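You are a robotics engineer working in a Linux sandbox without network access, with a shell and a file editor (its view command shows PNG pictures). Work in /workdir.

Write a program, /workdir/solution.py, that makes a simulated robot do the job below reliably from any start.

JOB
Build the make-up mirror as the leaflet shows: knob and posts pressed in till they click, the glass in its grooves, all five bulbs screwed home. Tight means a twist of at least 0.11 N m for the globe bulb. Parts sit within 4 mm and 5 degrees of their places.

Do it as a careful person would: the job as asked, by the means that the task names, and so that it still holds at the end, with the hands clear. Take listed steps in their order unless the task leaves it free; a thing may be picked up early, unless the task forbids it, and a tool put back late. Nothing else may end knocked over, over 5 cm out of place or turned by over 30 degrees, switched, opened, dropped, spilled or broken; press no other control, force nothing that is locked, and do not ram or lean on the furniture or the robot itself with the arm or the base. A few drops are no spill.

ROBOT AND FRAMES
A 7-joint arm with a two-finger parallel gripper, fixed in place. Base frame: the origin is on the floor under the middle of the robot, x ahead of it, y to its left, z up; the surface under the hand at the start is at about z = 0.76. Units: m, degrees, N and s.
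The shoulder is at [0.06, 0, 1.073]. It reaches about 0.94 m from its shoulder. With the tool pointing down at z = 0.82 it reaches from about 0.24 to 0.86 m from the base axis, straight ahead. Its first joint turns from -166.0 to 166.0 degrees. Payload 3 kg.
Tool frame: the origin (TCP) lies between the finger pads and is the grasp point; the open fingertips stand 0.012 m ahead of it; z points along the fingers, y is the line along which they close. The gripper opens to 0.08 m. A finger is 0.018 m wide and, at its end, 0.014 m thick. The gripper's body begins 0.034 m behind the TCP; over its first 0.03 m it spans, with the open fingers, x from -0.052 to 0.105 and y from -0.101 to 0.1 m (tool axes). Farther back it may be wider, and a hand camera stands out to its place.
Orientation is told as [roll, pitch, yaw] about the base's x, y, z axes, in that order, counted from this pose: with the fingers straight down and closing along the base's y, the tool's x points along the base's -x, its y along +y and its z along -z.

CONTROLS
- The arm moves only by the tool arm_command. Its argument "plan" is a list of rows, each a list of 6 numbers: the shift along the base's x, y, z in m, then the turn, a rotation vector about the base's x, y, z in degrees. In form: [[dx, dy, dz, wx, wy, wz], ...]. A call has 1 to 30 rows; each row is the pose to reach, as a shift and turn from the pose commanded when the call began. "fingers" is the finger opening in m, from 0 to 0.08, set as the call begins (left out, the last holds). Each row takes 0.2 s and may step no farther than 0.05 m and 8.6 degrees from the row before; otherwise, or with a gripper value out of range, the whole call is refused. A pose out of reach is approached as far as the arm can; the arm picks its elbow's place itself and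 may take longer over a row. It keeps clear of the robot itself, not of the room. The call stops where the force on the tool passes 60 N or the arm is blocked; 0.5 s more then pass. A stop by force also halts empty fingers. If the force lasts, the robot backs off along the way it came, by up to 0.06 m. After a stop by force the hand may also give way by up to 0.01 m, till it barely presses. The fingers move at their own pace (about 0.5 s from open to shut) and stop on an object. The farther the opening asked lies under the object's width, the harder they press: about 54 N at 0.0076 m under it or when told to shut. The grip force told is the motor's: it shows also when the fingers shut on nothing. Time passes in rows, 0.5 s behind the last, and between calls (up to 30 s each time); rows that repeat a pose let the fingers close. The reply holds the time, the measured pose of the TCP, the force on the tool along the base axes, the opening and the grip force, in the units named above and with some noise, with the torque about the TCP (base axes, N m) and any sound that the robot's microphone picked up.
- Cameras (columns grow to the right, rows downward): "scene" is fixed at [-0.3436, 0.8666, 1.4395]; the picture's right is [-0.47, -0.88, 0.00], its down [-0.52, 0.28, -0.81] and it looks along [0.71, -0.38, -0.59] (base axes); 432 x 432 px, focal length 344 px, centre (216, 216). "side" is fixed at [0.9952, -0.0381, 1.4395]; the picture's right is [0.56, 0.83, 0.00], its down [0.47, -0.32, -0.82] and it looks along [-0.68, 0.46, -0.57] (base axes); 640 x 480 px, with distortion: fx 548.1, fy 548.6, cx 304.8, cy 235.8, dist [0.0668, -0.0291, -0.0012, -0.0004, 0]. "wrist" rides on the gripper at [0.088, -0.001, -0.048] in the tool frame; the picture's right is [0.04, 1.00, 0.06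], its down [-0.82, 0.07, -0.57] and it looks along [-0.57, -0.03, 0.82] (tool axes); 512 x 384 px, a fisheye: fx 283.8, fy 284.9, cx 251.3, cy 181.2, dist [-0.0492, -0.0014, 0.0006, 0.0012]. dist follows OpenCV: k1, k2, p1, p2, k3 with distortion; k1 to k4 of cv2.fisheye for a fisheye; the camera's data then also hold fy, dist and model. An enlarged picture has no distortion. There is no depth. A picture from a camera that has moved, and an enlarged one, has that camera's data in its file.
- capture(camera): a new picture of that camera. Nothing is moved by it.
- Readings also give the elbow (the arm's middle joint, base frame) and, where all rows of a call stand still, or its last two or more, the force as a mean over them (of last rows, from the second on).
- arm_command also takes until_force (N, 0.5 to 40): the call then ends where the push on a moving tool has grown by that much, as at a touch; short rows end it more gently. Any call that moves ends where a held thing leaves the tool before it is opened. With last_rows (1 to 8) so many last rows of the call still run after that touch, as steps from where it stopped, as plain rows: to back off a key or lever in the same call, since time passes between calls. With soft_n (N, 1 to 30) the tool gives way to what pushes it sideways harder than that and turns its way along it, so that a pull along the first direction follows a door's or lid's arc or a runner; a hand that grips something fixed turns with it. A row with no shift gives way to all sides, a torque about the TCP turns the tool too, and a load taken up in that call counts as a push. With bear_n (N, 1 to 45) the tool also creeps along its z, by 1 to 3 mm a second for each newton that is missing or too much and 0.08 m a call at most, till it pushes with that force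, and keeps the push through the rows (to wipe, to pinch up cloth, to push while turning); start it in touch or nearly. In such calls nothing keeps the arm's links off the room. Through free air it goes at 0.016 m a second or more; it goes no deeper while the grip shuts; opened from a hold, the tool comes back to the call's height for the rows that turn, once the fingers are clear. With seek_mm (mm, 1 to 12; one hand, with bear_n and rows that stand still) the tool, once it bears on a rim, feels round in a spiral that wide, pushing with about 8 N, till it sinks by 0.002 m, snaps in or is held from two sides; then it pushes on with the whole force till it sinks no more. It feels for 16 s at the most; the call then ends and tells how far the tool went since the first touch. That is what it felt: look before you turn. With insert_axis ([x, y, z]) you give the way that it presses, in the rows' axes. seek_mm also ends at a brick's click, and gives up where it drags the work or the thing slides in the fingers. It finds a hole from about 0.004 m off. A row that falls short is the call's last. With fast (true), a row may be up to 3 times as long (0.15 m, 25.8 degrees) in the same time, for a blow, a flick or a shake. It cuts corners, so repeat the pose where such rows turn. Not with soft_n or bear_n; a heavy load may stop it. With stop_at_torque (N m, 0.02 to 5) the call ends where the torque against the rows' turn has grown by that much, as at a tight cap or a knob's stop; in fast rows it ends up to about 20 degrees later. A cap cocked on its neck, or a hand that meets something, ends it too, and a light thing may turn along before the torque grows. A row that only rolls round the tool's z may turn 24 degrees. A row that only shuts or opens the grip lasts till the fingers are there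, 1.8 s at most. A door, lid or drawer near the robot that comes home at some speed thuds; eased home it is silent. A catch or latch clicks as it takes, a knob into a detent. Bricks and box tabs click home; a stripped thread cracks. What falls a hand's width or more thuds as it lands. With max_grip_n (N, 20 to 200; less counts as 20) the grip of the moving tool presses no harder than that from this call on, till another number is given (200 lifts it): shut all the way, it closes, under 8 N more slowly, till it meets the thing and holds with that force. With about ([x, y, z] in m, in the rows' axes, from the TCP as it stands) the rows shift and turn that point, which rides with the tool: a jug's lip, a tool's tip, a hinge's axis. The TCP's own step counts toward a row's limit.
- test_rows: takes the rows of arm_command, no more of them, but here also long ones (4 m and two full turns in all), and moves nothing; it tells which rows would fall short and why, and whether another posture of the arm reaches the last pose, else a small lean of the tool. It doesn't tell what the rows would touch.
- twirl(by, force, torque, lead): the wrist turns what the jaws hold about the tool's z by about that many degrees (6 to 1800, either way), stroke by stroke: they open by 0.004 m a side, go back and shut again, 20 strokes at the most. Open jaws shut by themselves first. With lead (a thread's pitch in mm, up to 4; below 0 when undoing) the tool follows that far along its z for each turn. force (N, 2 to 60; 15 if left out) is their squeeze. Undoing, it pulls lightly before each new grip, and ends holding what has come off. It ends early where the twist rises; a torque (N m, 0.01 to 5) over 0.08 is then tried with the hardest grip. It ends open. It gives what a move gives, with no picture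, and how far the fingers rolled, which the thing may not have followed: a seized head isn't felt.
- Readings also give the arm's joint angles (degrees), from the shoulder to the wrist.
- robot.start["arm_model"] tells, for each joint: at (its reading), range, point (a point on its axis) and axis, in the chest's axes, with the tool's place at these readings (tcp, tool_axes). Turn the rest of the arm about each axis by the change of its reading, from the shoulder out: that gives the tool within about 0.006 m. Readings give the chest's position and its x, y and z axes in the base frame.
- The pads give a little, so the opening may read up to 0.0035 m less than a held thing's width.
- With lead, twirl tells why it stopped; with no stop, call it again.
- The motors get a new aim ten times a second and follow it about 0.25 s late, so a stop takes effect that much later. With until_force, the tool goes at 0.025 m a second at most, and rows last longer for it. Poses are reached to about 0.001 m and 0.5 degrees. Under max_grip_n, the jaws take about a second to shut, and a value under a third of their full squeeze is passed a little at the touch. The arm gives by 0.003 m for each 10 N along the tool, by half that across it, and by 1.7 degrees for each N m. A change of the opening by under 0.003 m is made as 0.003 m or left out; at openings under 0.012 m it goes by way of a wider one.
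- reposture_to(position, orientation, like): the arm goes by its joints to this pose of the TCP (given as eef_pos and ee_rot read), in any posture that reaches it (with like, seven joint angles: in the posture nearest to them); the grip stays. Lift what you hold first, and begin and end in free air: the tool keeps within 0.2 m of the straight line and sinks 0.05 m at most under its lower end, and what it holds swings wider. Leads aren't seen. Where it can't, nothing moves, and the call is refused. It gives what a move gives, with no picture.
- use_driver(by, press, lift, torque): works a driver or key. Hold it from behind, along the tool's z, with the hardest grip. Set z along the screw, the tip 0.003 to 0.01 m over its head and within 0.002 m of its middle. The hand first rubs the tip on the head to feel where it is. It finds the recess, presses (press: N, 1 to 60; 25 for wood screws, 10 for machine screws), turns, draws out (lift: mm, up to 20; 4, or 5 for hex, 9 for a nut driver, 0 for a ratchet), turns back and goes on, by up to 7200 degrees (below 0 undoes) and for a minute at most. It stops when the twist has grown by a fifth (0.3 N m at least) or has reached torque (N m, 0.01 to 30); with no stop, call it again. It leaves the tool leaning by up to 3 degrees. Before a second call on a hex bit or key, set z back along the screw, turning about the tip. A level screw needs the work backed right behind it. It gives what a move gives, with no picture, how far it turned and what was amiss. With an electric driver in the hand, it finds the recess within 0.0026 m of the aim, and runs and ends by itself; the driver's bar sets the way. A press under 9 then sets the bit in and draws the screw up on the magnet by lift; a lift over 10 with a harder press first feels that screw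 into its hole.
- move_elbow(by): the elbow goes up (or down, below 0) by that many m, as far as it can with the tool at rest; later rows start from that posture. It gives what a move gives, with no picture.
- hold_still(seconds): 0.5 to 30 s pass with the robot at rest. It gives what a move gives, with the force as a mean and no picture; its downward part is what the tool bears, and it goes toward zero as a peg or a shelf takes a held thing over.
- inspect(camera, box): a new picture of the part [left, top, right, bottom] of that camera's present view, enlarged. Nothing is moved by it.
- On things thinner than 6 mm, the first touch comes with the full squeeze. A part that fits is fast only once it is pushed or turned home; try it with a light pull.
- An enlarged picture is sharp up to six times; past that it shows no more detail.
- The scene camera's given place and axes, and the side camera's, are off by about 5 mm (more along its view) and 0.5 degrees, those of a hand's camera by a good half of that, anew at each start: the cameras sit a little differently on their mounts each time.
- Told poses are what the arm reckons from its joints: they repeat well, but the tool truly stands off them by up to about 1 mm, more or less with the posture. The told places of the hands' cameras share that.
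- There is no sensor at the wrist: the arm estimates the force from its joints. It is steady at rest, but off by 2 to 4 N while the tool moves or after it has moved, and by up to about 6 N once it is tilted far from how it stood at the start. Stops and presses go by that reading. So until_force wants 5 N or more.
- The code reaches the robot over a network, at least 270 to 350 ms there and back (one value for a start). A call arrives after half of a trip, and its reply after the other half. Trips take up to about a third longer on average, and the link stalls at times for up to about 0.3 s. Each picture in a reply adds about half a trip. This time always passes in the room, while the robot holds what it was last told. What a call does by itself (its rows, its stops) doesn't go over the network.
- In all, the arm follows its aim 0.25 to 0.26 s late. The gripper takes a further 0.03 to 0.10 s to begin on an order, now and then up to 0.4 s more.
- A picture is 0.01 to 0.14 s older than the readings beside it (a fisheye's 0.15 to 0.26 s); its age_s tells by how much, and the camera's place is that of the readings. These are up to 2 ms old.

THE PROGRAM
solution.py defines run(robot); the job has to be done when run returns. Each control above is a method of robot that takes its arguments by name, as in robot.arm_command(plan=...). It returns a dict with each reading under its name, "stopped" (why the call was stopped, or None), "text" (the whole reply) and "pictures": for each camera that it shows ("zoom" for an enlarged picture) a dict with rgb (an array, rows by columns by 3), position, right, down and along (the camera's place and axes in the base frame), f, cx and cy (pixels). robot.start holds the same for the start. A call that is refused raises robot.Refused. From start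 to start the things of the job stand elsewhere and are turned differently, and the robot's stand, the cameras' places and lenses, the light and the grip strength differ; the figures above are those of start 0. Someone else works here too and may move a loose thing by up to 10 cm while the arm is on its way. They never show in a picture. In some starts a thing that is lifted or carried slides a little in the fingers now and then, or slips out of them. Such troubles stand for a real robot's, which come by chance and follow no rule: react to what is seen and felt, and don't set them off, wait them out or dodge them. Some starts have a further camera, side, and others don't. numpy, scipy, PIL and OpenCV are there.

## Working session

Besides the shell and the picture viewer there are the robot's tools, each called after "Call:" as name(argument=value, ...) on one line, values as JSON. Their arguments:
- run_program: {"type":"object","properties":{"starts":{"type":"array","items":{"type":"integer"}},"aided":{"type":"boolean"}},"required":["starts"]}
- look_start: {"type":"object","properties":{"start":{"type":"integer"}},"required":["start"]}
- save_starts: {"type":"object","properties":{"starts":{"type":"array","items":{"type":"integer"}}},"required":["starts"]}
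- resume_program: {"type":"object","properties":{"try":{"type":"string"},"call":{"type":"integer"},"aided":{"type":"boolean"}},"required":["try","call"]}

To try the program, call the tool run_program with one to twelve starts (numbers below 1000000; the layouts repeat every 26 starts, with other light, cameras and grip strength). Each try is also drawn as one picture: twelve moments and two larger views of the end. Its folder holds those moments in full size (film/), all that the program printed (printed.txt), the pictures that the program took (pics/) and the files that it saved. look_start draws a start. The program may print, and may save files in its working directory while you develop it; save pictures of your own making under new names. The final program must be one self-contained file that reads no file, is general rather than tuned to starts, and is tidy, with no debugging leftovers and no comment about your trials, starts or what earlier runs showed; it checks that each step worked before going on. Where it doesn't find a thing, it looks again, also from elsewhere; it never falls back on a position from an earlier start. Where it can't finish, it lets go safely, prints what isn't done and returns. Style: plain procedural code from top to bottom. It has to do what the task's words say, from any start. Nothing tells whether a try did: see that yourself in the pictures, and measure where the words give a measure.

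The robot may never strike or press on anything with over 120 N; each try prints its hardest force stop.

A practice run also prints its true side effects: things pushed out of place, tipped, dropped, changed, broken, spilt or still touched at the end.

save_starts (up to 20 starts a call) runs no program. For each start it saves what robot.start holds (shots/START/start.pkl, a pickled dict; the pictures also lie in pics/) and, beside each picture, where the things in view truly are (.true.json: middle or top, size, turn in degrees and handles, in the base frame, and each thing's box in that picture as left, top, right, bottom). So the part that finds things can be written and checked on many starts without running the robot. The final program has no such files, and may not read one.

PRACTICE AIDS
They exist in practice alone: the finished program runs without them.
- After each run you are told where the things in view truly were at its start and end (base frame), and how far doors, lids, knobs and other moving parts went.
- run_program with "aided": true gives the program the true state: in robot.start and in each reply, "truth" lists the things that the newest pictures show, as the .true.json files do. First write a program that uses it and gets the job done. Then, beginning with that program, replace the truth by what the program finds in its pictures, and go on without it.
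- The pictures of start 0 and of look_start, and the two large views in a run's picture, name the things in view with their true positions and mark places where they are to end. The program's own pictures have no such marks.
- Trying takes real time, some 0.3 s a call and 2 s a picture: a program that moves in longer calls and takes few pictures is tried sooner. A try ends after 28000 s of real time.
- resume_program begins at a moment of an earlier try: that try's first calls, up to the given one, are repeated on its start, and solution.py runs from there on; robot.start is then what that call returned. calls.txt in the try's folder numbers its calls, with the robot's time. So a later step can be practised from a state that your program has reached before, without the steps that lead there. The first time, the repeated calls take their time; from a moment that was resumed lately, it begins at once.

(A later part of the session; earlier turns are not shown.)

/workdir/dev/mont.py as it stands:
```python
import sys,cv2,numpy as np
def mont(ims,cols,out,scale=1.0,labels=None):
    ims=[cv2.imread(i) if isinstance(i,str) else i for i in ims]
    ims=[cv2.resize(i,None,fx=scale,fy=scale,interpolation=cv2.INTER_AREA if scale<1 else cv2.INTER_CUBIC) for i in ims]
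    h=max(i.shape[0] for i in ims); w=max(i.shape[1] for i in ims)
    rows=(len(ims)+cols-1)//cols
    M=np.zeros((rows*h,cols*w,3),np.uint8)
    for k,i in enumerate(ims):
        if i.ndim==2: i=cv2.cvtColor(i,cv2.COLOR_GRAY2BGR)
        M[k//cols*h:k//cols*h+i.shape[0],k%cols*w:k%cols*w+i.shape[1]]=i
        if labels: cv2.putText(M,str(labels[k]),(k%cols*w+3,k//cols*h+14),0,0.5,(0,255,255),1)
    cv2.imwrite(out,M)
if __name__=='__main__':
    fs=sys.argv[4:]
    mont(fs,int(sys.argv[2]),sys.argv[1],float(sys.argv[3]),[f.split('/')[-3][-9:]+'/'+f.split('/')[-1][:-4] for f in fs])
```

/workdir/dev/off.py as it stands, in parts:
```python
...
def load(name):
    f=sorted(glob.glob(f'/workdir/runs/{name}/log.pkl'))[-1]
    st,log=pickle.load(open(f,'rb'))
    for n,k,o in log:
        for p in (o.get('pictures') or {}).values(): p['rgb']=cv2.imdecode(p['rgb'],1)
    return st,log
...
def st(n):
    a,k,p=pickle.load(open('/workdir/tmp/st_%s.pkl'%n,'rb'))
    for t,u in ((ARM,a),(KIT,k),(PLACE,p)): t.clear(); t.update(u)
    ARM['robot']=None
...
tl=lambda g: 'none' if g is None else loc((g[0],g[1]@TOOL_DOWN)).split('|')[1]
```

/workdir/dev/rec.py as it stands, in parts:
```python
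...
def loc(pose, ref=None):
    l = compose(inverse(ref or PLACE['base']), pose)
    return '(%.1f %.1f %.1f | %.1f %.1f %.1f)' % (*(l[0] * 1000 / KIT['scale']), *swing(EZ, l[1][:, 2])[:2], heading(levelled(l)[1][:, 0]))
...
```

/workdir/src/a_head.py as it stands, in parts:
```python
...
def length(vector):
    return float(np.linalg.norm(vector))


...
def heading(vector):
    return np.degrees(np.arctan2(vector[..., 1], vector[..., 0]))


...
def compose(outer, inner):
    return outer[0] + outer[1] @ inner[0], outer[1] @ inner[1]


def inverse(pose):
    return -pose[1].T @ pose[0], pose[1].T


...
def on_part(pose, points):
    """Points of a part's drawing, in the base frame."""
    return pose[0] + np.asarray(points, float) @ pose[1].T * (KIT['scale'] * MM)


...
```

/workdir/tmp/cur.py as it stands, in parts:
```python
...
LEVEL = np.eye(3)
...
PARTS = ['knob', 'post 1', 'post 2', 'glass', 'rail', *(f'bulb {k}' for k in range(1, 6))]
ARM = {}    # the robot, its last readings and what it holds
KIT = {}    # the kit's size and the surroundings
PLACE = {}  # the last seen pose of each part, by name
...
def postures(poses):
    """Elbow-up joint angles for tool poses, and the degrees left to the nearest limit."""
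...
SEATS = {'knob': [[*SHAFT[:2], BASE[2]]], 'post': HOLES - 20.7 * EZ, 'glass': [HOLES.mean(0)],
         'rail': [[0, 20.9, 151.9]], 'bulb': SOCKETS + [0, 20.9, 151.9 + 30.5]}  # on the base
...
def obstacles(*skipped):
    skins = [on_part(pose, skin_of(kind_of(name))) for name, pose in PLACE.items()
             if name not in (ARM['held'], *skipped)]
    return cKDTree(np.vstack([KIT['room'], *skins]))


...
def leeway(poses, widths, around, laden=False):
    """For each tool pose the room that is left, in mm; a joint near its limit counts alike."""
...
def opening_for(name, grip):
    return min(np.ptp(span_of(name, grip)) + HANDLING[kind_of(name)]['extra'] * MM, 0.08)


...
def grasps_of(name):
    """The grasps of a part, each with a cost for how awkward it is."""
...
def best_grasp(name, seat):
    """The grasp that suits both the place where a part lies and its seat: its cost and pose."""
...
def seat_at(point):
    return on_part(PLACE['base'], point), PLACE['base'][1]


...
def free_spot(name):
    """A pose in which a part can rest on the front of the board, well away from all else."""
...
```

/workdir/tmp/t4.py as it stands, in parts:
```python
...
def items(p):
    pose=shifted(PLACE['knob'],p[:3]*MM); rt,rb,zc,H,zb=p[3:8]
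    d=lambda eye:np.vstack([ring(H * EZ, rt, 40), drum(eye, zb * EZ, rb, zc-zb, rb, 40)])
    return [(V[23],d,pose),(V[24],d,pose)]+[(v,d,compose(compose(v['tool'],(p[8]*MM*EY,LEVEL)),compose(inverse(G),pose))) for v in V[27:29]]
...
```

```bash
cd /workdir; cat src/f_move.py src/g_find.py
```

```text
# ------------------------------------------------------------------ keeping clear

def obstacles(*skipped):
    skins = [on_part(pose, skin_of(kind_of(name))) for name, pose in PLACE.items()
             if name not in (ARM['held'], *skipped)]
    return cKDTree(np.vstack([KIT['room'], *skins]))


def box_gaps(points, middles, halves):
    """For each box, the distance to the nearest point; below zero where one lies inside."""
    if not len(points):
        return np.full(len(middles), np.inf)
    over = np.abs(points[:, None] - middles) - halves
    return (np.linalg.norm(np.maximum(over, 0), axis=2) + np.minimum(over.max(2), 0)).min(0)


def beside_board(points):
    """How far points lie outside the board's outline, in mm."""
    local = (points - PLACE['board'][0]) @ PLACE['board'][1] / (KIT['scale'] * MM)
    return (np.abs(local[..., :2]) - BOARD[:2]).max(-1)


def floor_at(point):
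    return PLACE['board'][0][2] - BOARD[2] * MM * (beside_board(point) > 0)


def leeway(poses, widths, around, laden=False):
    """For each tool pose the room that is left, in mm; a joint near its limit counts alike."""
    angles, slack = postures(poses)
    joints, spins, tcp, tool = linkage(angles)
    forearm = joints[:, 3] - joints[:, 5]
    balls = [(tcp - 0.13 * tool[:, :, 2], 58), (tcp - 0.21 * tool[:, :, 2], 62),
             (joints[:, 5] + 0.06 * spins[:, 5], 62), (joints[:, 5] - 0.06 * spins[:, 5], 62),
             (joints[:, 5], 66), (joints[:, 5] + forearm / 3, 85), (joints[:, 5] + forearm / 1.5, 85)]
    room = np.min([around.query(middle, distance_upper_bound=0.15)[0] / MM - radius
                   for middle, radius in balls], axis=0)
    room = np.minimum(room, np.minimum(2 * slack - 6, 30))
    for index in np.flatnonzero(room > 0):
        position, axes = poses[index]
        middles, halves = hand_blocks(np.broadcast_to(widths, len(poses))[index]).swapaxes(0, 1)
        spare = np.where(np.arange(len(middles)) < 6, 0, 4)
        lowest = (position[2] - floor_at(position)) / MM + middles @ axes[2] - halves @ np.abs(axes[2])
        points = (around.data - position) @ axes / MM
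        points = points[(np.abs(points - [30, 0, -48]) < [120, 133, 90]).all(1)]
        by_fingers = points[(np.abs(points[:, 0]) < 40) & (np.abs(points[:, 1]) < 80)]
        gaps = np.r_[box_gaps(by_fingers, middles[:6], halves[:6]),
                     box_gaps(points[points[:, 2] < -5], middles[6:], halves[6:])]
        room[index] = min(room[index], (gaps - spare).min(), 3 * (lowest - 2 * spare - 0.7).min())
        if laden:
            middle, box_axes, half = box_of(ARM['held'], compose(poses[index], ARM['grip']))
            room[index] = min(room[index], box_gaps((around.data - middle) @ box_axes, [0], [half])[0] / MM)
    return room


def travel(goal):
    """Goes to a pose in free air, straight or over the things in between."""
    start, around, laden = ARM['aim'], obstacles(), bool(ARM['held'])
    wanted = min(25, leeway([start, goal], ARM['width'], around, laden).min() - 1)
    routes = []
    for height in (None, 0.2, 0.26, 0.32, 0.38, 0.44):
        if height is None and length((goal[0] - start[0])[:2]) > 0.12:
            continue
        stops = [start, goal]
        if height:
            rises = [PLACE['board'][0][2] + height - end[0][2] for end in stops]
            stops[1:1] = [within_reach(shifted(end, rise * EZ))
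                          for end, rise in zip(stops, rises) if rise > 0.01]
        legs = list(zip(stops, stops[1:]))
        checked = [pose for leg in legs for pose in path(*leg, 0.015, eased=False)]
        routes.append((leeway(checked, ARM['width'], around, laden).min(), legs))
        if routes[-1][0] >= wanted:
            break
    room, legs = max(routes, key=lambda route: route[0])
    if room < wanted: print('   travel: room %.1f wanted %.1f' % (room, wanted))  #D
    if room < min(wanted, 2):
        raise RuntimeError('there is no clear way')
    if not follow([pose for leg in legs for pose in path(*leg)]):
        raise RuntimeError('the arm was stopped on its way')


def go_and_see(name, points, axes, distance):
    """Brings the camera to where it sees these points of a part, with the tool's axes and the
    distance as near to the given ones as it can."""
    points = np.reshape(points, (-1, 3))
    middle, screens = points.mean(0), screens_but(name)
    upright = turn(swing(axes[:, 2], -EZ)) @ axes
    outward = turn(20 * np.cross(-EZ, unit(middle - ARM['shoulder'])))
    poses, costs = [], []
    for number, gaze in enumerate([[0, -32, 0], [0, -16, 0], *([aside, -30, 0] for aside in (15, -15, 38, -38))]):
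        for yaw, farther in grid(range(-180, 180, 20), [0, 0.05, 0.1, 0.17]).reshape(-1, 2):
            sight, turned = ARM['camera'][0] + (distance + farther) * turn(gaze)[:, 2], turn(yaw * EZ)
            for rank, tool in enumerate((turned @ axes, turned @ upright, outward @ turned @ upright)):
                poses.append((middle - tool @ sight, tool))
                hidden = 1 - in_sight(view_from(poses[-1]), points, screens).mean()
                costs.append(abs(yaw) / 40 + farther * 25 + (number > 0) * 0.4 + rank * 0.7 + 8 * hidden)
    around = obstacles()
    for batch in np.array_split(np.argsort(costs), 18):
        for index, room in zip(batch, leeway([poses[k] for k in batch], ARM['width'], around,
                                             bool(ARM['held']))):
            if room > 15:
                return travel(poses[index])
    raise RuntimeError(f'there is no place to see the {name} from')
# ------------------------------------------------------------------ finding things

def tealness(rgb):
    red, green, blue = np.moveaxis(rgb.astype(np.float32), -1, 0)
    return (np.minimum(green, 1.15 * blue) - red) / (green + red + 20)


def rough_board(views):
    """Where the teal board lies, with its y away from the robot, or None."""
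    step = 8 * MM
    ground = grid(np.arange(-0.6, 1.3, step), np.arange(-1.3, 1.3, step), [TABLE_HEIGHT])[:, :, 0]
    teal = np.zeros(ground.shape[:2], np.float32)
    for view in views:
        shade = np.clip(sample(tealness(view['rgb']), project(view, ground)), -0.1, 0.1)
        teal += shade * in_sight(view, ground) / 0.1
    spots = grid(np.arange(-58, 59), np.arange(-58, 59), [0])[:, :, 0] * step / MM
    within_reach = np.linalg.norm(ground[..., :2], axis=-1) < 0.9
    found = []
    for yaw in range(0, 180, 2):
        outside = (np.abs(spots @ turn(yaw * EZ))[..., :2] - BOARD[:2]).max(-1)
        inner, outer = (outside < 0) & (outside > -40), (outside > 0) & (outside < 40)
        match = cv2.filter2D(teal, -1, inner / inner.sum() - outer / outer.sum()) * within_reach
        found.append((match.max(), yaw, ground.reshape(-1, 3)[match.argmax()]))
    match, yaw, middle = max(found)
    away = turn(yaw * EZ)[:, 1] @ middle > 0
    return (middle, turn((yaw if away else yaw - 180) * EZ)) if match > 0.7 else None


def edge_map(views, points, screens):
    """The edges that the pictures show on a level plane: two layers for the run of the level
    ones, and one for those that stand upright."""
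    total, weights = 0, 0.7
    for view in views:
        steep = unit(eye_of(view)[0] - points)[..., 2]
        tables = (project(view, points), in_sight(view, points, screens) * np.clip(steep, 0, 1) ** 2,
                  unit(np.dstack(np.gradient(steep))))
        pixels, weight, rays = (cv2.resize(table.astype(np.float32), None, fx=5, fy=5) for table in tables)
        tone = cv2.GaussianBlur(sample(view['tone'], pixels), (0, 0), 0.7)
        slope = cv2.Sobel(tone, -1, 0, 1, scale=0.25) + 1j * cv2.Sobel(tone, -1, 1, 0, scale=0.25)
        run = -(slope ** 2).sum(2)
        run *= weight / (np.abs(run) + 0.3)
        upright = run * (rays[..., 0] - 1j * rays[..., 1]) ** 2
        total, weights = total + np.array([run.real, run.imag, upright.real]), weights + weight
    return ndimage.gaussian_filter(total / weights, (0, 0.8, 0.8))


def candidates(views, drawing, area, half_size, yaws, count, screens=()):
    """The upright poses in a level area at which a drawing matches best."""
    step, scale = 1.5 * MM, KIT['scale'] * MM
    ground = grid(*(np.arange(-n, n + 1) for n in np.round(np.divide(half_size, 5 * step))), [0])
    ground = area[0] + 5 * step * ground[:, :, 0] @ area[1].T
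    level, upright = drawing(np.array([0.01, 0.01, 1e4])), drawing(np.array([500, 500, 1e4]))
    level, upright = level[np.abs(level[:, 5]) < 0.1], upright[np.abs(upright[:, 5]) > 0.9]
    # An edge that runs on beyond the part's ends belongs to something else and counts against it.
    beyond = np.ptp(level[:, 0]) * np.eye(6)[0]
    votes = np.r_[np.repeat([-0.5, 1, -0.5], len(level)), np.ones(len(upright))]
    level = np.vstack([level - beyond, level, level + beyond])
    edges = np.vstack([level, upright])
    layers = np.r_[(level[:, 2].max() - level[:, 2]) // 8, -1 - upright[:, 2] // 40]
    maps = {layer: edge_map(views, ground + edges[layers == layer, 2].mean() * scale * EZ, screens)
            for layer in set(layers)}
    if len(upright):
        maps[-1] = np.mean([maps.pop(layer) for layer in set(layers[layers < 0])], axis=0)
    best, best_yaw = -1, 0
    for yaw in yaws:
        cells = np.round(edges[:, :3] @ turn(yaw * EZ).T * scale / step).astype(int)[:, :2]
        doubled, half = np.radians(2 * (heading(edges[:, 3:]) + yaw)), np.abs(cells).max(0)
        runs, match = [votes * np.cos(doubled), votes * np.sin(doubled), votes], 0
        for layer, channel in [(layer, k) for layer in maps for k in ((2,) if layer < 0 else (0, 1))]:
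            stencil, chosen = np.zeros(2 * half + 1), np.maximum(layers, -1) == layer
            np.add.at(stencil, tuple((cells + half)[chosen].T), runs[channel][chosen])
            match = match + cv2.filter2D(maps[layer][channel], -1, stencil)
        best, best_yaw = np.maximum(best, match), np.where(match > best, yaw, best_yaw)
    peaks = np.argwhere(best == ndimage.maximum_filter(best, 9))
    peaks = peaks[np.argsort(-best[tuple(peaks.T)])[:count]]
    return [compose(area, (np.r_[peak - (np.array(best.shape) - 1) / 2, 0] * step,
                           turn(best_yaw[tuple(peak)] * EZ))) for peak in peaks]


def surface_points(views):
    """Points on patterned surfaces, from pictures that were taken close to each other."""
    eye, axes = eye_of(views[0])
    spread = grid(np.linspace(-0.66, 0.66, 80), np.linspace(-0.86, 0.86, 104))[..., ::-1]
    angle = np.linalg.norm(spread, axis=-1, keepdims=True)
    rays = np.dstack([spread * np.sinc(angle / np.pi), np.cos(angle)]) @ axes.T
    patterns = [view['tone'] - cv2.GaussianBlur(view['tone'], (0, 0), 4) for view in views]
    nearness, costs = np.linspace(0.05, 4.5, 110), []
    for near in nearness:
        first, *others = (sample(pattern, cv2.resize(project(view, eye + rays / near), None, fx=4, fy=4))
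                          for view, pattern in zip(views, patterns))
        costs.append(cv2.blur(sum((other - first) ** 2 for other in others).sum(2), (8, 8))[2::4, 2::4])
    costs = np.array(costs)
    best = costs.argmin(0)
    rival = np.where(np.abs(np.arange(len(costs))[:, None, None] - best) > 4, costs, np.inf).min(0)
    contrast = cv2.blur(sum(slope ** 2 for slope in np.gradient(first, axis=(0, 1))).sum(2), (4, 4))[2::4, 2::4]
    sure = (rival > 2 * costs.min(0) + 0.02) & (contrast > 0.2 * ndimage.maximum_filter(contrast, 5))
    agree = sum(np.roll(sure, step, (0, 1)) & (np.abs(np.roll(best, step, (0, 1)) - best) <= 1)
                for step in grid(range(-1, 2), range(-1, 2)).reshape(-1, 2).astype(int))
    return (eye + rays / nearness[best][..., None])[sure & (agree >= 3)]


def colour_at(views, point, screens):
    colours = [sample(view['rgb'], project(view, point)[None, None])[0, 0]
               for view in views if in_sight(view, point, screens)]
    return np.median(colours, axis=0) if len(colours) > 1 else np.zeros(3)


def right_colour(kind, views, pose, screens):
    """Bulbs are white; the knob and the posts are brass."""
    red, green, blue = colour_at(views, box_of(kind, pose)[0], screens)
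    if kind == 'bulb':
        return min(red, green, blue) > max(40, 0.68 * max(red, green, blue))
    return kind not in ('knob', 'post') or red > 1.3 * blue


def aim_bulb(views, middle, screens):
    """A bulb's pose round its globe's middle."""
    poses = [(middle, turn(yaw * EZ) @ turn(tilt * EY)) for yaw in range(0, 360, 15) for tilt in (70, 90)]
    if middle[2] - PLACE['board'][0][2] > 28 * MM:
        poses.append((middle, LEVEL))
    for reaches, kept in (((3, 2), 5), ((2, 1.5, 1), 1)):
        finds = [fit(views, bulb_edges, pose, [0.5, 0.5, 0.5, 8, 8, 12], reaches, screens=screens)
                 for pose in poses]
        poses = [pose for pose, _ in ranked(views, bulb_edges, finds, screens)[:kept]]
    return poses[0]


def find_parts(views, kind, count):
    """The poses of so many parts of a kind on and round the board, or of fewer."""
    yaws = {'glass': range(180), 'rail': range(180), 'post': range(0, 180, 10)}.get(kind, [0])
    drawing, heights, play = DRAWINGS[kind], [0], [4, 4, 0.5, 0, 0, 5]
    if kind == 'bulb':
        drawing, heights, play = globe_edges, [12, 19, 30, 40], [5, 5, 8, 0, 0, 0]
    screens, finds = screens_but(), []
    for height in heights:
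        area = on_part(PLACE['board'], [50, 30, height]), PLACE['board'][1]
        for pose in candidates(views, drawing, area, (0.6, 0.33), yaws, 24, screens):
            turns = (0, 90) if kind == 'post' else (0,)
            finds += [fit(views, drawing, spun(pose, yaw), play, (4, 3, 2, 1.5), screens=screens)
                      for yaw in turns]
    poses = []
    for pose, match in sorted(finds, key=lambda found: -found[1]):
        apart = all(length(pose[0] - other[0]) > 0.025 for other in poses)
        if apart and len(poses) <= count and right_colour(kind, views, pose, screens): print('%s%.2f' % (kind[0] if len(poses) < count else '/', match), end=' ')  #D
        if apart and len(poses) == count and right_colour(kind, views, pose, screens): break  #D
        if len(poses) < count and match > 0.36 and apart and right_colour(kind, views, pose, screens):
            poses.append(aim_bulb(views, pose[0], screens) if kind == 'bulb' else pose)
    return poses


def move_mirror(pose):
    """Takes a new pose of the base, and moves all the fitted parts with it."""
    change = compose(pose, inverse(PLACE['base']))
    for part in KIT['fitted']:
        PLACE[part] = compose(change, PLACE[part])


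def find_base(views):
    """Finds the mirror base and with it the board's height, the kit's size and the mount."""
    finds = []
    for height in range(-14, 23, 6):
        area = shifted(PLACE['board'], height * MM * EZ)
        for pose in candidates(views, base_edges, area, (0.36, 0.27), range(-44, 45, 2), 2):
            pose, match = fit(views, base_edges, pose, [10, 10, 10, 0, 0, 3], (6, 5, 4, 3, 2, 2, 1.5),
                              calibrate=True)
            finds.append(((pose, KIT['scale'], ARM['mount']), match))
            KIT['scale'], ARM['mount'] = 1.0, np.zeros(6)
    found, match = best_of(finds)
    print('   base %.2f' % match, found[1:])  #D
    if match < 0.4:
        raise RuntimeError('the mirror base is not to be seen')
    PLACE['base'], KIT['scale'], ARM['mount'] = found


def find_board(views):
    rough = np.r_[PLACE['board'][0][:2], PLACE['base'][0][2]], PLACE['board'][1]
    PLACE['board'] = best_of(fit(views, board_edges, (on_part(rough, [*shift, 0]), rough[1]),
                                 [20, 20, 0, 0, 0, 3], (16, 12, 8, 5, 3, 2))
                             for shift in grid([-15, 0, 15], [-8, 8]).reshape(-1, 2))[0]


def calibrate(wide_views):
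    """Measures the base closely from all sides, with the hand tilted each way."""
    base, views = PLACE['base'], []
    middle, yaw = on_part(base, BASE[2] * EZ), heading(base[1][:, 1])
    for about, pitch, roll in ((175, 30, 0), (90, 10, 0), (0, 10, -28), (0, -18, 0), (0, 10, 28), (-70, 10, 0)):
        go_and_see('base', on_part(base, [*HOLES, SHAFT]), tool_axes(yaw + about, pitch, roll), 0.28)
        views.append(close_view(middle, 0.14))
    before = KIT['scale'], ARM['mount']
    pose, match = fit(views + wide_views, base_edges, base, [10, 10, 10, 0, 0, 3],
                      (4, 3, 2, 2, 1.5, 1, 1, 0.7, 0.5), screens=screens_but('base'), calibrate=True)
    print('   calibrate %.2f' % match, KIT['scale'], ARM['mount'], pose[0] * 1000)  #D
    if match < 0.45:
        KIT['scale'], ARM['mount'] = before
        raise RuntimeError('the mirror base could not be measured')
    PLACE['base'], KIT['measured'] = pose, True


def map_room(sets):
    """Notes the surfaces off the board; what rises out of the pictures is taken to go on upward."""
    points = np.vstack([surface_points(views) for views in sets])
    points = points[cKDTree(points).query(points, 5)[1]].mean(1)
    heights, beside = (points[:, 2] - PLACE['board'][0][2]) / MM, beside_board(points)
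    chosen = (heights > 12) & (beside > 12) & (beside < 350)
    tall = points[chosen & (heights > 240)][::3]
    KIT['room'] = np.vstack([points[chosen], *(tall + 0.03 * k * EZ for k in range(1, 8))])


def scan_table(offset):
    """Pictures of the work from its front, in sets of three for depth, and from its back."""
    board, sets, views = PLACE['board'], [], []
    yaw, height = heading(board[1][:, 1]), 360 if ARM['held'] else 310
    for x in (400, 180, -40, -260):
        station = within_reach((on_part(board, [x + offset, -175, height]), tool_axes(yaw, -10)))
        travel(station)
        sets.append([wide_view()])
        for shift in ([-20, 0, 45], [-50, 0, 0]):
            glide(shifted(station, board[1] @ shift * MM))
            sets[-1].append(wide_view())
    map_room(sets)
    for x in (-270, -100, 70, 240, 410):
        stations = [within_reach((on_part(board, [x + offset, y, height]), tool_axes(yaw + 180, 15)))
                    for y in (60, 30, 0, -40, -80)]
        travel(stations[np.argmax(np.minimum(leeway(stations, ARM['width'], obstacles()), 17))])
        views.append(wide_view())
    return sets, [views[0] for views in sets] + views


def find_loose_parts(views):
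    loose = [name for name in PARTS if name not in KIT['fitted'] and name != ARM['held']]
    for name in loose:
        PLACE.pop(name, None)
    for kind in ('glass', 'rail', 'post', 'bulb', 'knob'):
        names = [name for name in loose if kind_of(name) == kind]
        if names:
            PLACE.update(zip(names, find_parts(views, kind, len(names))))


def survey():
    """Looks over the whole table, each time from slightly other places, and notes all parts."""
    KIT['surveys'] = KIT.get('surveys', 0) + 1
    sets, views = scan_table((-50, 0, 50)[KIT['surveys'] % 3])
    if 'measured' in KIT:
        finds = [fit(views, base_edges, pose, [5, 5, 0, 0, 0, 3], (4, 3, 2, 1.5, 1))
                 for pose in candidates(views, base_edges, PLACE['base'], (0.3, 0.25), range(-88, 89, 2), 6)]
        move_mirror(best_of(finds)[0])
    else:
        find_base(views)
        find_board(views)
        for names in (['glass'], ['post 1', 'post 2']):
            PLACE.update(zip(names, find_parts(views, kind_of(names[0]), len(names))))
        calibrate(views)
    find_board(views)
    find_loose_parts(views)
    map_room(sets)
    parts = np.vstack([on_part(pose, skin_of(kind_of(name))) for name, pose in PLACE.items()])
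    KIT['room'] = KIT['room'][cKDTree(parts).query(KIT['room'])[0] > 18 * MM]
```

```bash
cd /workdir; cat dev/rec.py dev/build.py dev/resume.py dev/tail.py; echo ------; cat dev/off.py; echo -----; cat tmp/t7.py; ls runs tmp
```

```text
# ---- dev recorder
import pickle as _pk, time as _time
class Rec:
    def __init__(s, robot):
        s.r = robot; s.start = robot.start; s.Refused = robot.Refused; s.log = []; s.t0=_time.time()
    def __getattr__(s, name):
        def call(**kw):
            try: out = getattr(s.r, name)(**kw)
            except s.Refused as e:
                s.log.append((name, kw, {'refused': str(e)})); raise
            o = dict(out)
            if o.get('pictures'):
                o['pictures'] = {k: dict(p, rgb=cv2.imencode('.png', p['rgb'])[1]) for k, p in o['pictures'].items()}
            s.log.append((name, kw, o))
            return out
        return call
    def save(s):
        _pk.dump((s.start, s.log), open('log.pkl', 'wb'))
np.set_printoptions(precision=2, suppress=True, linewidth=200)
def loc(pose, ref=None):
    l = compose(inverse(ref or PLACE['base']), pose)
    return '(%.1f %.1f %.1f | %.1f %.1f %.1f)' % (*(l[0] * 1000 / KIT['scale']), *swing(EZ, l[1][:, 2])[:2], heading(levelled(l)[1][:, 0]))
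def checkpoint(tag):
    r = ARM['robot']
    st = dict(ARM={k: v for k, v in ARM.items() if k != 'robot'}, KIT=dict(KIT), PLACE=dict(PLACE))
    st['ARM']['lens'] = dict(ARM['lens'], rgb=np.zeros((384, 512, 0), np.uint8), tone=None)
    n = sum('refused' not in o for _, _, o in r.log) + globals().get('CALL0', 0)
    _pk.dump(st, open('ck_%d.pkl' % n, 'wb'))
    t = [o['time_s'] for _, _, o in r.log if 'time_s' in o]
    print('== %s: call %d, t %.0f, real %.0f' % (tag, n, t[-1] if t else 0, _time.time() - r.t0))
SHOWN = [0]
def show(name, views, found):
    if not isinstance(ARM['robot'], Rec): return
    ims = []
    for v in views[-3:]:
        im = np.ascontiguousarray(v['rgb'][..., ::-1])
        P, _ = edges_in(v, DRAWINGS[kind_of(name)], found[0], screens_but(name))
        for u in project(v, P): cv2.circle(im, tuple(int(x) for x in u * 16), 14, (0, 255, 0), -1, cv2.LINE_AA, 4)
        ims.append(cv2.resize(im, (512, 512))[::-1, ::-1])
    SHOWN[0] += 1
    cv2.imwrite('f%03d_%s_%02d.jpg' % (SHOWN[0], name.replace(' ', ''), found[1] * 100), np.hstack(ims))
def snap_shot(tag):
    if not globals().get('SNAP'): return
    p = compose(ARM['pose'], ARM['grip'])
    v = close_view(p[0], 0.05)
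    SHOWN[0] += 1
    cv2.imwrite('f%03d_%s.jpg' % (SHOWN[0], tag), v['rgb'][::-1, ::-1, ::-1])
def resume(robot, blob):
    import base64, zlib
    st = _pk.loads(zlib.decompress(base64.b64decode(blob)))
    ARM.update(st['ARM'], robot=robot); KIT.update(st['KIT']); PLACE.update(st['PLACE'])
    if 'eef_pos' in robot.start: print('resumed; pose off', (np.array(robot.start['eef_pos']) - ARM['pose'][0]) * 1000)
import sys,glob,re
src='\n\n'.join(open(f).read() for f in sorted(glob.glob('/workdir/src/*.py')))
if __name__=='__main__':
    a=sys.argv[1:]
    if '--final' in a:
        a.remove('--final'); src=''.join(l for l in src.splitlines(True) if not l.rstrip().endswith('#D'))
    for f in a: src+='\n\n'+open(f).read()
    open('/workdir/solution.py','w').write(src)
    compile(src,'solution.py','exec')
# usage: python dev/resume.py runs/012_start0 CALL 'python statements'   -> builds solution.py
import sys,zlib,base64,os
d,n,code=sys.argv[1:4]
blob=base64.b64encode(zlib.compress(open(f'/workdir/{d}/ck_{n}.pkl','rb').read())).decode()
body=''.join('        '+l+'\n' for l in code.split('\n'))
open('/workdir/tmp/x.py','w').write(f"SNAP=1\nCALL0={n}\nBLOB='{blob}'\ndef run(robot):\n    robot=Rec(robot)\n    resume(robot,BLOB)\n    try:\n{body}    finally:\n        robot.save()\n")
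os.system('cd /workdir && python dev/build.py dev/rec.py tmp/x.py')
import pickle,sys,numpy as np
np.set_printoptions(precision=1,suppress=True,linewidth=200)
st,log=pickle.load(open(sys.argv[1]+'/log.pkl','rb'))
a=int(sys.argv[2]); b=int(sys.argv[3]) if len(sys.argv)>3 else None
for i,(n,k,o) in list(enumerate(log))[a:b]:
    k=dict(k); pl=k.pop('plan',None)
    if pl: k['rows']=len(pl); k['to']=np.array(pl[-1])*[1e3,1e3,1e3,1,1,1]
    s=' '.join('%s=%s'%x for x in k.items())
    if 'eef_pos' in o: print(i+1,n[:5],s,'| t%.0f'%o['time_s'],np.array(o['eef_pos'])*1e3,o['ee_rot'],'F',o['ft_force'],'w%.1f'%(o['width']*1e3),o['stopped'] or '',o.get('heard',''))
    else: print(i+1,n,s)
------
# offline helpers: exec this
import sys,pickle,glob,time,types
sys.path.insert(0,'/workdir/dev')
import build
open('/workdir/tmp/cur.py','w').write(build.src)
exec(compile(build.src,'/workdir/tmp/cur.py','exec'))
from mont import mont
from lst import things
np.set_printoptions(precision=2,suppress=True,linewidth=200)
def fake(start): wake(types.SimpleNamespace(start=start))
def shot(s):
    st=pickle.load(open(f'/workdir/shots/{s}/start.pkl','rb')); fake(st); return st
def load(name):
    f=sorted(glob.glob(f'/workdir/runs/{name}/log.pkl'))[-1]
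    st,log=pickle.load(open(f,'rb'))
    for n,k,o in log:
        for p in (o.get('pictures') or {}).values(): p['rgb']=cv2.imdecode(p['rgb'],1)
    return st,log
def views_of(name):
    """all views of a run, and the union of truths (first seen)"""
    st,log=load(name); fake(st); V=[]; T=list(st.get('truth',[]))
    for i,(n,k,o) in enumerate(log):
        if 'eef_pos' in o: note(o)
        for c,p in (o.get('pictures') or {}).items():
            v=make_view(p,k.get('camera')=='wrist'); v.update(call=i+1,tool=ARM['pose'],width=ARM['width'],truth=o.get('truth')); V.append(v)
        for t in o.get('truth') or []:
            if not any(t['name']==u['name'] and length(np.subtract(t.get('centre',0),u.get('centre',0)))<0.01 for u in T): T.append(t)
    return V,T
bgr=lambda v:np.ascontiguousarray(v['rgb'][...,::-1])
def draw(v,items,scale=1,im=None,screens=()):
    if im is None: im=cv2.resize(bgr(v),None,fx=scale,fy=scale,interpolation=cv2.INTER_CUBIC)
    for d,pose in items:
        P,_=edges_in(v,d,pose,screens)
        for u in project(v,P): cv2.circle(im,tuple(int(x) for x in ((u+.5)*scale-.5)*16),10,(0,255,0),-1,cv2.LINE_AA,4)
    return im
def crop(v,items,point,r,size=256,gamma=1):
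    u=project(v,point); h=v['focal'][0]*r/length(point-eye_of(v)[0]); k=size/2/h
    im=cv2.warpAffine(bgr(v),np.array([[k,0,size/2-k*u[0]],[0,k,size/2-k*u[1]]]),(size,size),flags=cv2.INTER_CUBIC)
    if gamma!=1: im=(255*(im/255.)**gamma).astype(np.uint8)
    for d,pose in items:
        P,_=edges_in(v,d,pose,())
        for q in (project(v,P)-u)*k+size/2: cv2.circle(im,tuple(int(x) for x in q*16),10,(0,255,0),-1,cv2.LINE_AA,4)
    return np.ascontiguousarray(im[::-1,::-1])
def tr(T,n): return [t for t in T if t['name'].endswith(n)]
def tpose(t): return np.array([*t['centre'][:2],t['foot_top_z'][0]]),turn(t['yaw']*EZ)
SETS=['011_start%d'%s for s in (0,1,2,3,4)]+['010_start5']+['011_start%d'%s for s in (7,10,11,13,17,18)]
def setup(n):
    V,T=views_of(n)
    KIT['scale'],ARM['mount'],B=pickle.load(open('/workdir/tmp/cal.pkl','rb'))[n]
    B=(B[0],turn(heading(B[1][:,0])*EZ))
    return V,T,B,V[0:12:3]+V[12:17]
exec(open('/workdir/dev/rec.py').read())
def state(run,n):
    st=pickle.load(open(f'/workdir/runs/{run}/ck_{n}.pkl','rb')); ARM['mount']=st['ARM']['mount']; KIT.update(st['KIT']); PLACE.update(st['PLACE'])
def dimfit(items,p,sig,reaches=(1,.7,.5,.4,.3,.3)):
    """items(p) -> list of (view, drawing, pose); drawings must keep their point count for small changes"""
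    p=np.array(p,float); p0=p.copy(); sig=np.array(sig,float)
    def pts(p,eyes=None):
        o=[];E=[]
        for k,(v,d,pose) in enumerate(items(p)):
            eye=eyes[k] if eyes else (eye_of(v)[0]-pose[0])@pose[1]/(KIT['scale']*MM); e=d(eye); E.append(eye)
            o.append((v,on_part(pose,e[:,:3]),e[:,3:]@pose[1].T))
        return o,E
    for r in reaches:
        A,E=pts(p); D=[pts(p+np.eye(len(p))[i]*sig[i]*1e-5,E)[0] for i in range(len(p))]; R=[]
        for k,(v,P,Wy) in enumerate(A):
            s=in_sight(v,P); sd,off,gr,cl=search_edges(v,P[s],Wy[s],r)
            R.append(np.c_[np.array([((d[k][1]-P)[s]*sd).sum(1)*1e8 for d in D]).T,off,cl/(.1+gr**2)])
        R=np.vstack(R); J,off,cl=R[:,:-2],R[:,-2],R[:,-1]; d=np.zeros(len(p))
        for _ in range(6):
            e=J@d-off; w=cl/(1+(e/(.3*r))**2); d=np.linalg.solve(J.T*w@J+np.eye(len(p)),J.T*w@off-(p-p0)/sig)
        p=p+d*sig
    return p,np.sqrt((w*e*e).sum()/w.sum())
def views2(name,start=None):
    st,log=load(name); fake(st if 'arm_model' in st and 'wrist' in st.get('pictures',{}) else pickle.load(open('/workdir/shots/%d/start.pkl'%(int(name.split('start')[1])%26),'rb'))); V=[]
    for i,(n,k,o) in enumerate(log):
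        if 'eef_pos' in o: note(o)
        for c,p in (o.get('pictures') or {}).items():
            v=make_view(p,k.get('camera')=='wrist'); v.update(call=i+1,tool=ARM['pose'],width=ARM['width'],truth=o.get('truth')); V.append(v)
    return V
def st(n):
    a,k,p=pickle.load(open('/workdir/tmp/st_%s.pkl'%n,'rb'))
    for t,u in ((ARM,a),(KIT,k),(PLACE,p)): t.clear(); t.update(u)
    ARM['robot']=None
STS=(0,1,2,3,4,5,7,10,11,13,17,18)
tl=lambda g: 'none' if g is None else loc((g[0],g[1]@TOOL_DOWN)).split('|')[1]
-----
exec(open('/workdir/dev/off.py').read())
S=lambda k,i=0: seat_on('base',SEATS[k][i])
def near(x,y): return min(PARTS[5:],key=lambda b:length((PLACE[b][0]-on_part(PLACE['base'],[x,y,0]))[:2]))
for n,x,y in ((1,273,176),(3,102,133),(4,297,-51),(5,118,129),(11,-69,131)):
    st(n); b=near(x,y); t=time.time(); f=free_spot(b)
    c,g=best_grasp(b,f); print(n,loc(f),'%.1f'%c,tl(g),'%.0fs'%(time.time()-t))
for n in (4,5,10,11,18):
    st(n); print(n,'knob',loc(PLACE['knob']),'glass',loc(PLACE['glass'])); f=free_spot('glass'); c,g=best_grasp('glass',f); PLACE['glass']=f
    print('  ',loc(f),'%.1f'%c,'then knob %.1f'%best_grasp('knob',S('knob'))[0])
for n in (2,3,7,10,11,13,17):
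    st(n); c,g=best_grasp('rail',S('rail')); print(n,'%.1f'%c,g and loc((g[0],g[1]@TOOL_DOWN)))
runs:
002_start0
003_start0
004_start0
005_start0
006_start0
007_start0
008_start0
009_start0
010_start5
011_start0
011_start1
011_start10
011_start11
011_start13
011_start17
011_start18
011_start2
011_start3
011_start4
011_start7
012_start0
013_start0
014_start0
015_start0
016_start0
017_start0
018_start0

tmp:
a.png
b.png
cal.pkl
cal0.pkl
cur.py
m.png
o0
o1
st_0.pkl
st_1.pkl
st_10.pkl
st_11.pkl
st_13.pkl
st_17.pkl
st_18.pkl
st_2.pkl
st_3.pkl
st_4.pkl
st_5.pkl
st_7.pkl
t1.py
t2.py
t3.py
t4.py
t5.py
t6.py
t7.py
t8.py
t9.py
x.py
```

View /workdir/start0/pics/000_side.png

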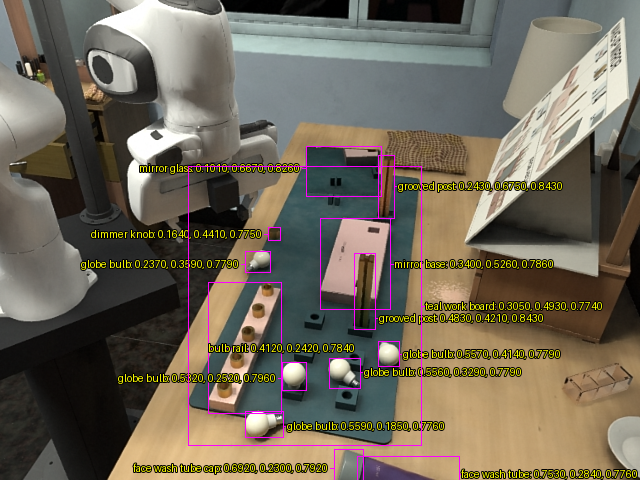

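```bash
cd /workdir; python - <<'E'
import json,glob
f=glob.glob('shots/1/pics/*side*.true.json') or glob.glob('shots/1/pics/*scene*.true.json')
d=json.load(open(f[0]))
d=d if isinstance(d,list) else d.get('things',d)
for t in d: print({k:v for k,v in t.items() if k not in('box',)})
E
cat dev/lst.py
```

```text
{'name': 'mirror base', 'centre': [0.474, 0.57, 0.787], 'size': [0.247, 0.103, 0.04], 'yaw': -51.0, 'tilt': 0, 'foot_top_z': [0.767, 0.807]}
{'name': 'mirror glass', 'centre': [0.223, 0.718, 0.827], 'size': [0.171, 0.004, 0.121], 'yaw': 94.0, 'tilt': 0, 'foot_top_z': [0.767, 0.887]}
{'name': 'bulb rail', 'centre': [0.524, 0.28, 0.785], 'size': [0.262, 0.04, 0.036], 'yaw': -51.0, 'tilt': 0, 'foot_top_z': [0.767, 0.803]}
{'name': 'dimmer knob', 'centre': [0.364, 0.403, 0.776], 'size': [0.025, 0.023, 0.018], 'yaw': 134.0, 'tilt': 0, 'foot_top_z': [0.767, 0.785]}
{'name': 'grooved post', 'centre': [0.389, 0.727, 0.845], 'size': [0.019, 0.023, 0.156], 'yaw': 129.0, 'tilt': 0, 'foot_top_z': [0.767, 0.922]}
{'name': 'grooved post', 'centre': [0.609, 0.453, 0.845], 'size': [0.019, 0.023, 0.156], 'yaw': 129.0, 'tilt': 0, 'foot_top_z': [0.767, 0.922]}
{'name': 'globe bulb', 'centre': [0.682, 0.201, 0.775], 'size': [0.034, 0.034, 0.055], 'yaw': 44.0, 'tilt': 72, 'foot_top_z': [0.75, 0.8]}
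{'name': 'globe bulb', 'centre': [0.508, 0.196, 0.777], 'size': [0.034, 0.034, 0.055], 'yaw': -41.0, 'tilt': 84, 'foot_top_z': [0.753, 0.802]}
{'name': 'globe bulb', 'centre': [0.549, 0.399, 0.797], 'size': [0.034, 0.034, 0.055], 'yaw': -51.0, 'tilt': 0, 'foot_top_z': [0.77, 0.825]}
{'name': 'globe bulb', 'centre': [0.79, 0.46, 0.775], 'size': [0.034, 0.034, 0.055], 'yaw': -155.0, 'tilt': 72, 'foot_top_z': [0.743, 0.806]}
{'name': 'globe bulb', 'centre': [0.683, 0.428, 0.781], 'size': [0.034, 0.034, 0.055], 'yaw': 114.0, 'tilt': 72, 'foot_top_z': [0.756, 0.805]}
import json,glob,pickle,sys,numpy as np
def things(s):
    out=[]
    for f in sorted(glob.glob(f'/workdir/shots/{s}/pics/*.true.json')):
        for t in json.load(open(f))['things']:
            if not any(t['name']==o['name'] and t.get('centre')==o.get('centre') for o in out): out.append(t)
    return out
if __name__=='__main__':
  for s in range(19):
    T=things(s)
    b=[t for t in T if 'base' in t['name']][0]
    a=np.radians(b['yaw']); R=np.array([[np.cos(a),np.sin(a)],[-np.sin(a),np.cos(a)]])
    st=pickle.load(open(f'/workdir/shots/{s}/start.pkl','rb'))
    L=lambda p:tuple(int(x) for x in (R@(np.array(p[:2])-b['centre'][:2])*1000).round())
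    print('==',s,b['centre'],b['size'],b['yaw'],b['foot_top_z'],'eef',st['eef_pos'],st['ee_rot'][2],'sh',L([0.06,0]),round(st['chest position'][2],3),len(st['pictures']))
    o=''
    for t in T:
        if t is b: continue
        n=t['name'].split()[-1]
        if n in('glass','rail','knob','post','bulb'):
          o+=' %s%s y%d%s;'%(n[0],L(t['centre']),round((t['yaw']-b['yaw']+180)%360-180),' t%d'%t['tilt'] if t['tilt'] else '')
    print(o)
    print('   ',{t['name'].split()[-1]:tuple(int(x*1000+.5) for x in t['size']) for t in T if t['name'].split()[-1] in('glass','rail','knob','post','bulb')})
```

```bash
cd /workdir; cat > tmp/t7.py <<'E'
exec(open('/workdir/dev/off.py').read())
def near(x,y): return min(PARTS[5:],key=lambda b:length((PLACE[b][0]-on_part(PLACE['base'],[x,y,0]))[:2]))
st(1); b=near(273,176)
for n,p in PLACE.items(): print(n,loc(p))
print('shoulder',loc((ARM['shoulder'],LEVEL)), 'r',length((PLACE[b][0]-ARM['shoulder'])[:2]), 'az',heading(PLACE[b][0]-ARM['shoulder']),'axis',heading(PLACE[b][1][:,2]))
G=sorted(grasps_of(b),key=lambda g:g[0]); T=[g[1] for g in G]
ang,sl=postures(T)
print(len(G),(sl>3.5).sum())
ar=obstacles(b)
ok=np.flatnonzero(sl>0)
W=[opening_for(b,compose(inverse(T[k]),PLACE[b])) for k in ok]
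L=leeway([T[k] for k in ok],W,ar)
for k,l,w in sorted(zip(ok,L,W),key=lambda x:-x[1])[:12]: print('%.1f'%G[k][0],tl(T[k]),'slack %.0f room %.1f w %.0f'%(sl[k],l,w*1e3),ang[k])
R=KIT['room']; d=np.linalg.norm(R-PLACE[b][0],axis=1); 
for i in np.argsort(d)[:40:5]: print(loc((R[i],LEVEL)),d[i])
t=time.time(); c,g=best_grasp(b,free_spot(b)); print(c,tl(g),time.time()-t)
E
python tmp/t7.py
```

```text
board (0.0 -48.2 0.0 | -0.0 0.0 0.0)
base (0.0 0.0 0.0 | -0.0 -0.0 -0.0)
glass (-271.3 -102.3 -0.3 | -0.0 0.0 145.4)
rail (256.1 -142.6 -0.0 | -0.0 0.0 -0.0)
post 1 (175.2 32.5 -0.4 | -0.0 0.0 0.3)
post 2 (-174.8 32.3 -0.1 | -0.0 0.0 -0.0)
bulb 1 (179.7 -47.9 40.8 | -0.2 -1.5 52.4)
bulb 2 (249.9 70.7 16.9 | 17.7 67.1 -9.7)
bulb 3 (310.8 -216.6 11.2 | 74.9 4.6 -86.7)
bulb 4 (416.8 -78.8 11.0 | 69.2 -2.4 -91.8)
bulb 5 (273.1 175.8 10.5 | 3.8 -69.2 -177.5)
knob (60.3 -189.2 -0.7 | -0.0 0.0 -1.0)
shoulder (184.7 -677.2 305.7 | 0.0 -0.0 51.2) r 0.8607380054916512 az 32.876115044628655 axis 131.89378971256897
1746 153
14.8  35.6 39.1 -26.3) slack 3 room -0.4 w 44 [17.35 85.26 26.13 36.8  34.49 43.99 70.32]
9.7  24.3 13.9 76.7) slack 2 room -2.3 w 66 [26.2  82.17 10.11 35.87 13.02 41.84 -7.89]
9.7  24.3 13.9 -103.3) slack 2 room -2.7 w 66 [  26.22   82.28   10.11   35.67   13.     41.93 -187.86]
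7.7  31.6 16.2 147.7) slack 19 room -3.5 w 44 [ 22.68  74.27  15.91  53.38  17.6   26.79 -87.04]
13.7  31.6 16.2 -32.3) slack 19 room -3.5 w 44 [22.69 74.28 15.9  53.37 17.59 26.8  92.98]
6.1  25.1 12.4 159.5) slack 11 room -3.6 w 43 [ 26.5   76.68   9.69  45.11  12.58  36.64 -90.11]
12.3  25.1 12.4 -20.5) slack 11 room -3.7 w 43 [26.51 76.68  9.69 45.1  12.57 36.65 89.9 ]
9.4  31.0 17.3 -91.5) slack 1 room -4.2 w 66 [  22.81   78.49   15.83   46.22   17.72   30.96 -208.1 ]
6.7  31.6 16.2 147.7) slack 18 room -6.1 w 44 [ 23.03  75.47  15.81  51.58  17.28  27.32 -86.67]
12.7  31.6 16.2 -32.3) slack 18 room -6.1 w 44 [23.04 75.47 15.8  51.57 17.28 27.33 93.34]
5.1  25.1 12.4 159.5) slack 9 room -6.4 w 43 [ 26.77  78.21   9.64  42.78  12.34  37.41 -89.82]
11.3  25.1 12.4 -20.5) slack 9 room -6.4 w 43 [26.78 78.21  9.64 42.77 12.33 37.41 90.19]
(267.7 272.7 15.5 | 0.0 -0.0 51.2) 0.09755563539025665
(282.5 273.3 24.4 | 0.0 -0.0 51.2) 0.09933061500735628
(259.5 276.0 16.5 | 0.0 -0.0 51.2) 0.10176556187322362
(282.0 288.8 19.7 | 0.0 -0.0 51.2) 0.11414491962418298
(122.2 228.3 72.9 | 0.0 -0.0 51.2) 0.17209581164523227
(115.8 230.8 77.8 | 0.0 -0.0 51.2) 0.18034513671794733
(106.9 229.0 69.5 | 0.0 -0.0 51.2) 0.18481967847073788
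(101.8 227.6 69.1 | 0.0 -0.0 51.2) 0.18895445639865757
inf none 0.6001441478729248
```

```bash
cd /workdir; cat > tmp/t7.py <<'E'
exec(open('/workdir/dev/off.py').read())
def near(x,y): return min(PARTS[5:],key=lambda b:length((PLACE[b][0]-on_part(PLACE['base'],[x,y,0]))[:2]))
def build_mirror():
    for n,p in (('knob',SEATS['knob'][0]),('post 1',SEATS['post'][0]),('post 2',SEATS['post'][1]),('glass',SEATS['glass'][0]),('rail',SEATS['rail'][0])): PLACE[n]=seat_at(p)
st(1); b=near(273,176)
build_mirror()
G=sorted(grasps_of(b),key=lambda g:g[0]); T=[g[1] for g in G]
ang,sl=postures(T)
ar=obstacles(b)
ok=np.flatnonzero(sl>0)
W=[opening_for(b,compose(inverse(T[k]),PLACE[b])) for k in ok]
L=leeway([T[k] for k in ok],W,ar)
for k,l,w in sorted(zip(ok,L,W),key=lambda x:-x[1])[:12]: print('%.1f'%G[k][0],tl(T[k]),'slack %.0f room %.1f w %.0f'%(sl[k],l,w*1e3),ang[k])
t=time.time(); c,g=best_grasp(b,free_spot(b)); print(c,tl(g),time.time()-t)
E
python tmp/t7.py
```

```text
10.7  30.0 1.6 -86.9) slack 13 room 3.5 w 65 [  29.53   74.9     4.46   51.72    4.49   24.08 -195.94]
11.2  39.9 2.2 -86.9) slack 8 room 3.0 w 65 [  26.67   73.99    9.67   59.31    5.69    8.08 -201.17]
14.8  35.6 39.1 -26.3) slack 3 room -0.4 w 44 [17.35 85.26 26.13 36.8  34.49 43.99 70.32]
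10.7  20.0 1.1 3.1) slack 3 room -0.6 w 44 [31.72 79.96  1.79 36.7   2.48 43.66 78.34]
4.5  20.0 1.1 -176.9) slack 3 room -0.7 w 44 [  31.71   79.98    1.79   36.66    2.48   43.68 -101.67]
4.5  19.1 -5.8 163.1) slack 2 room -2.0 w 44 [ 34.27  80.31  -2.18  36.02  -2.95  44.15 -75.85]
10.7  19.1 -5.8 -16.9) slack 2 room -2.1 w 44 [ 34.28  80.33  -2.18  35.97  -2.95  44.17 104.16]
9.7  24.3 13.9 76.7) slack 2 room -2.3 w 66 [26.2  82.17 10.11 35.87 13.02 41.84 -7.89]
9.7  24.3 13.9 -103.3) slack 2 room -2.7 w 66 [  26.22   82.28   10.11   35.67   13.     41.93 -187.86]
6.0  30.7 -27.2 -143.3) slack 20 room -2.7 w 45 [  46.08   75.86  -21.57   53.73  -21.83   24.08 -101.65]
13.1  27.8 3.1 -40.5) slack 1 room -3.1 w 44 [ 29.78  73.     4.8   53.3    5.37  26.72 117.54]
12.1  27.8 3.1 -40.5) slack 1 room -3.3 w 45 [ 29.89  74.26   4.76  51.47   5.27  27.29 117.65]
23.826986739889126  30.0 1.6 -86.9) 0.7638442516326904
```

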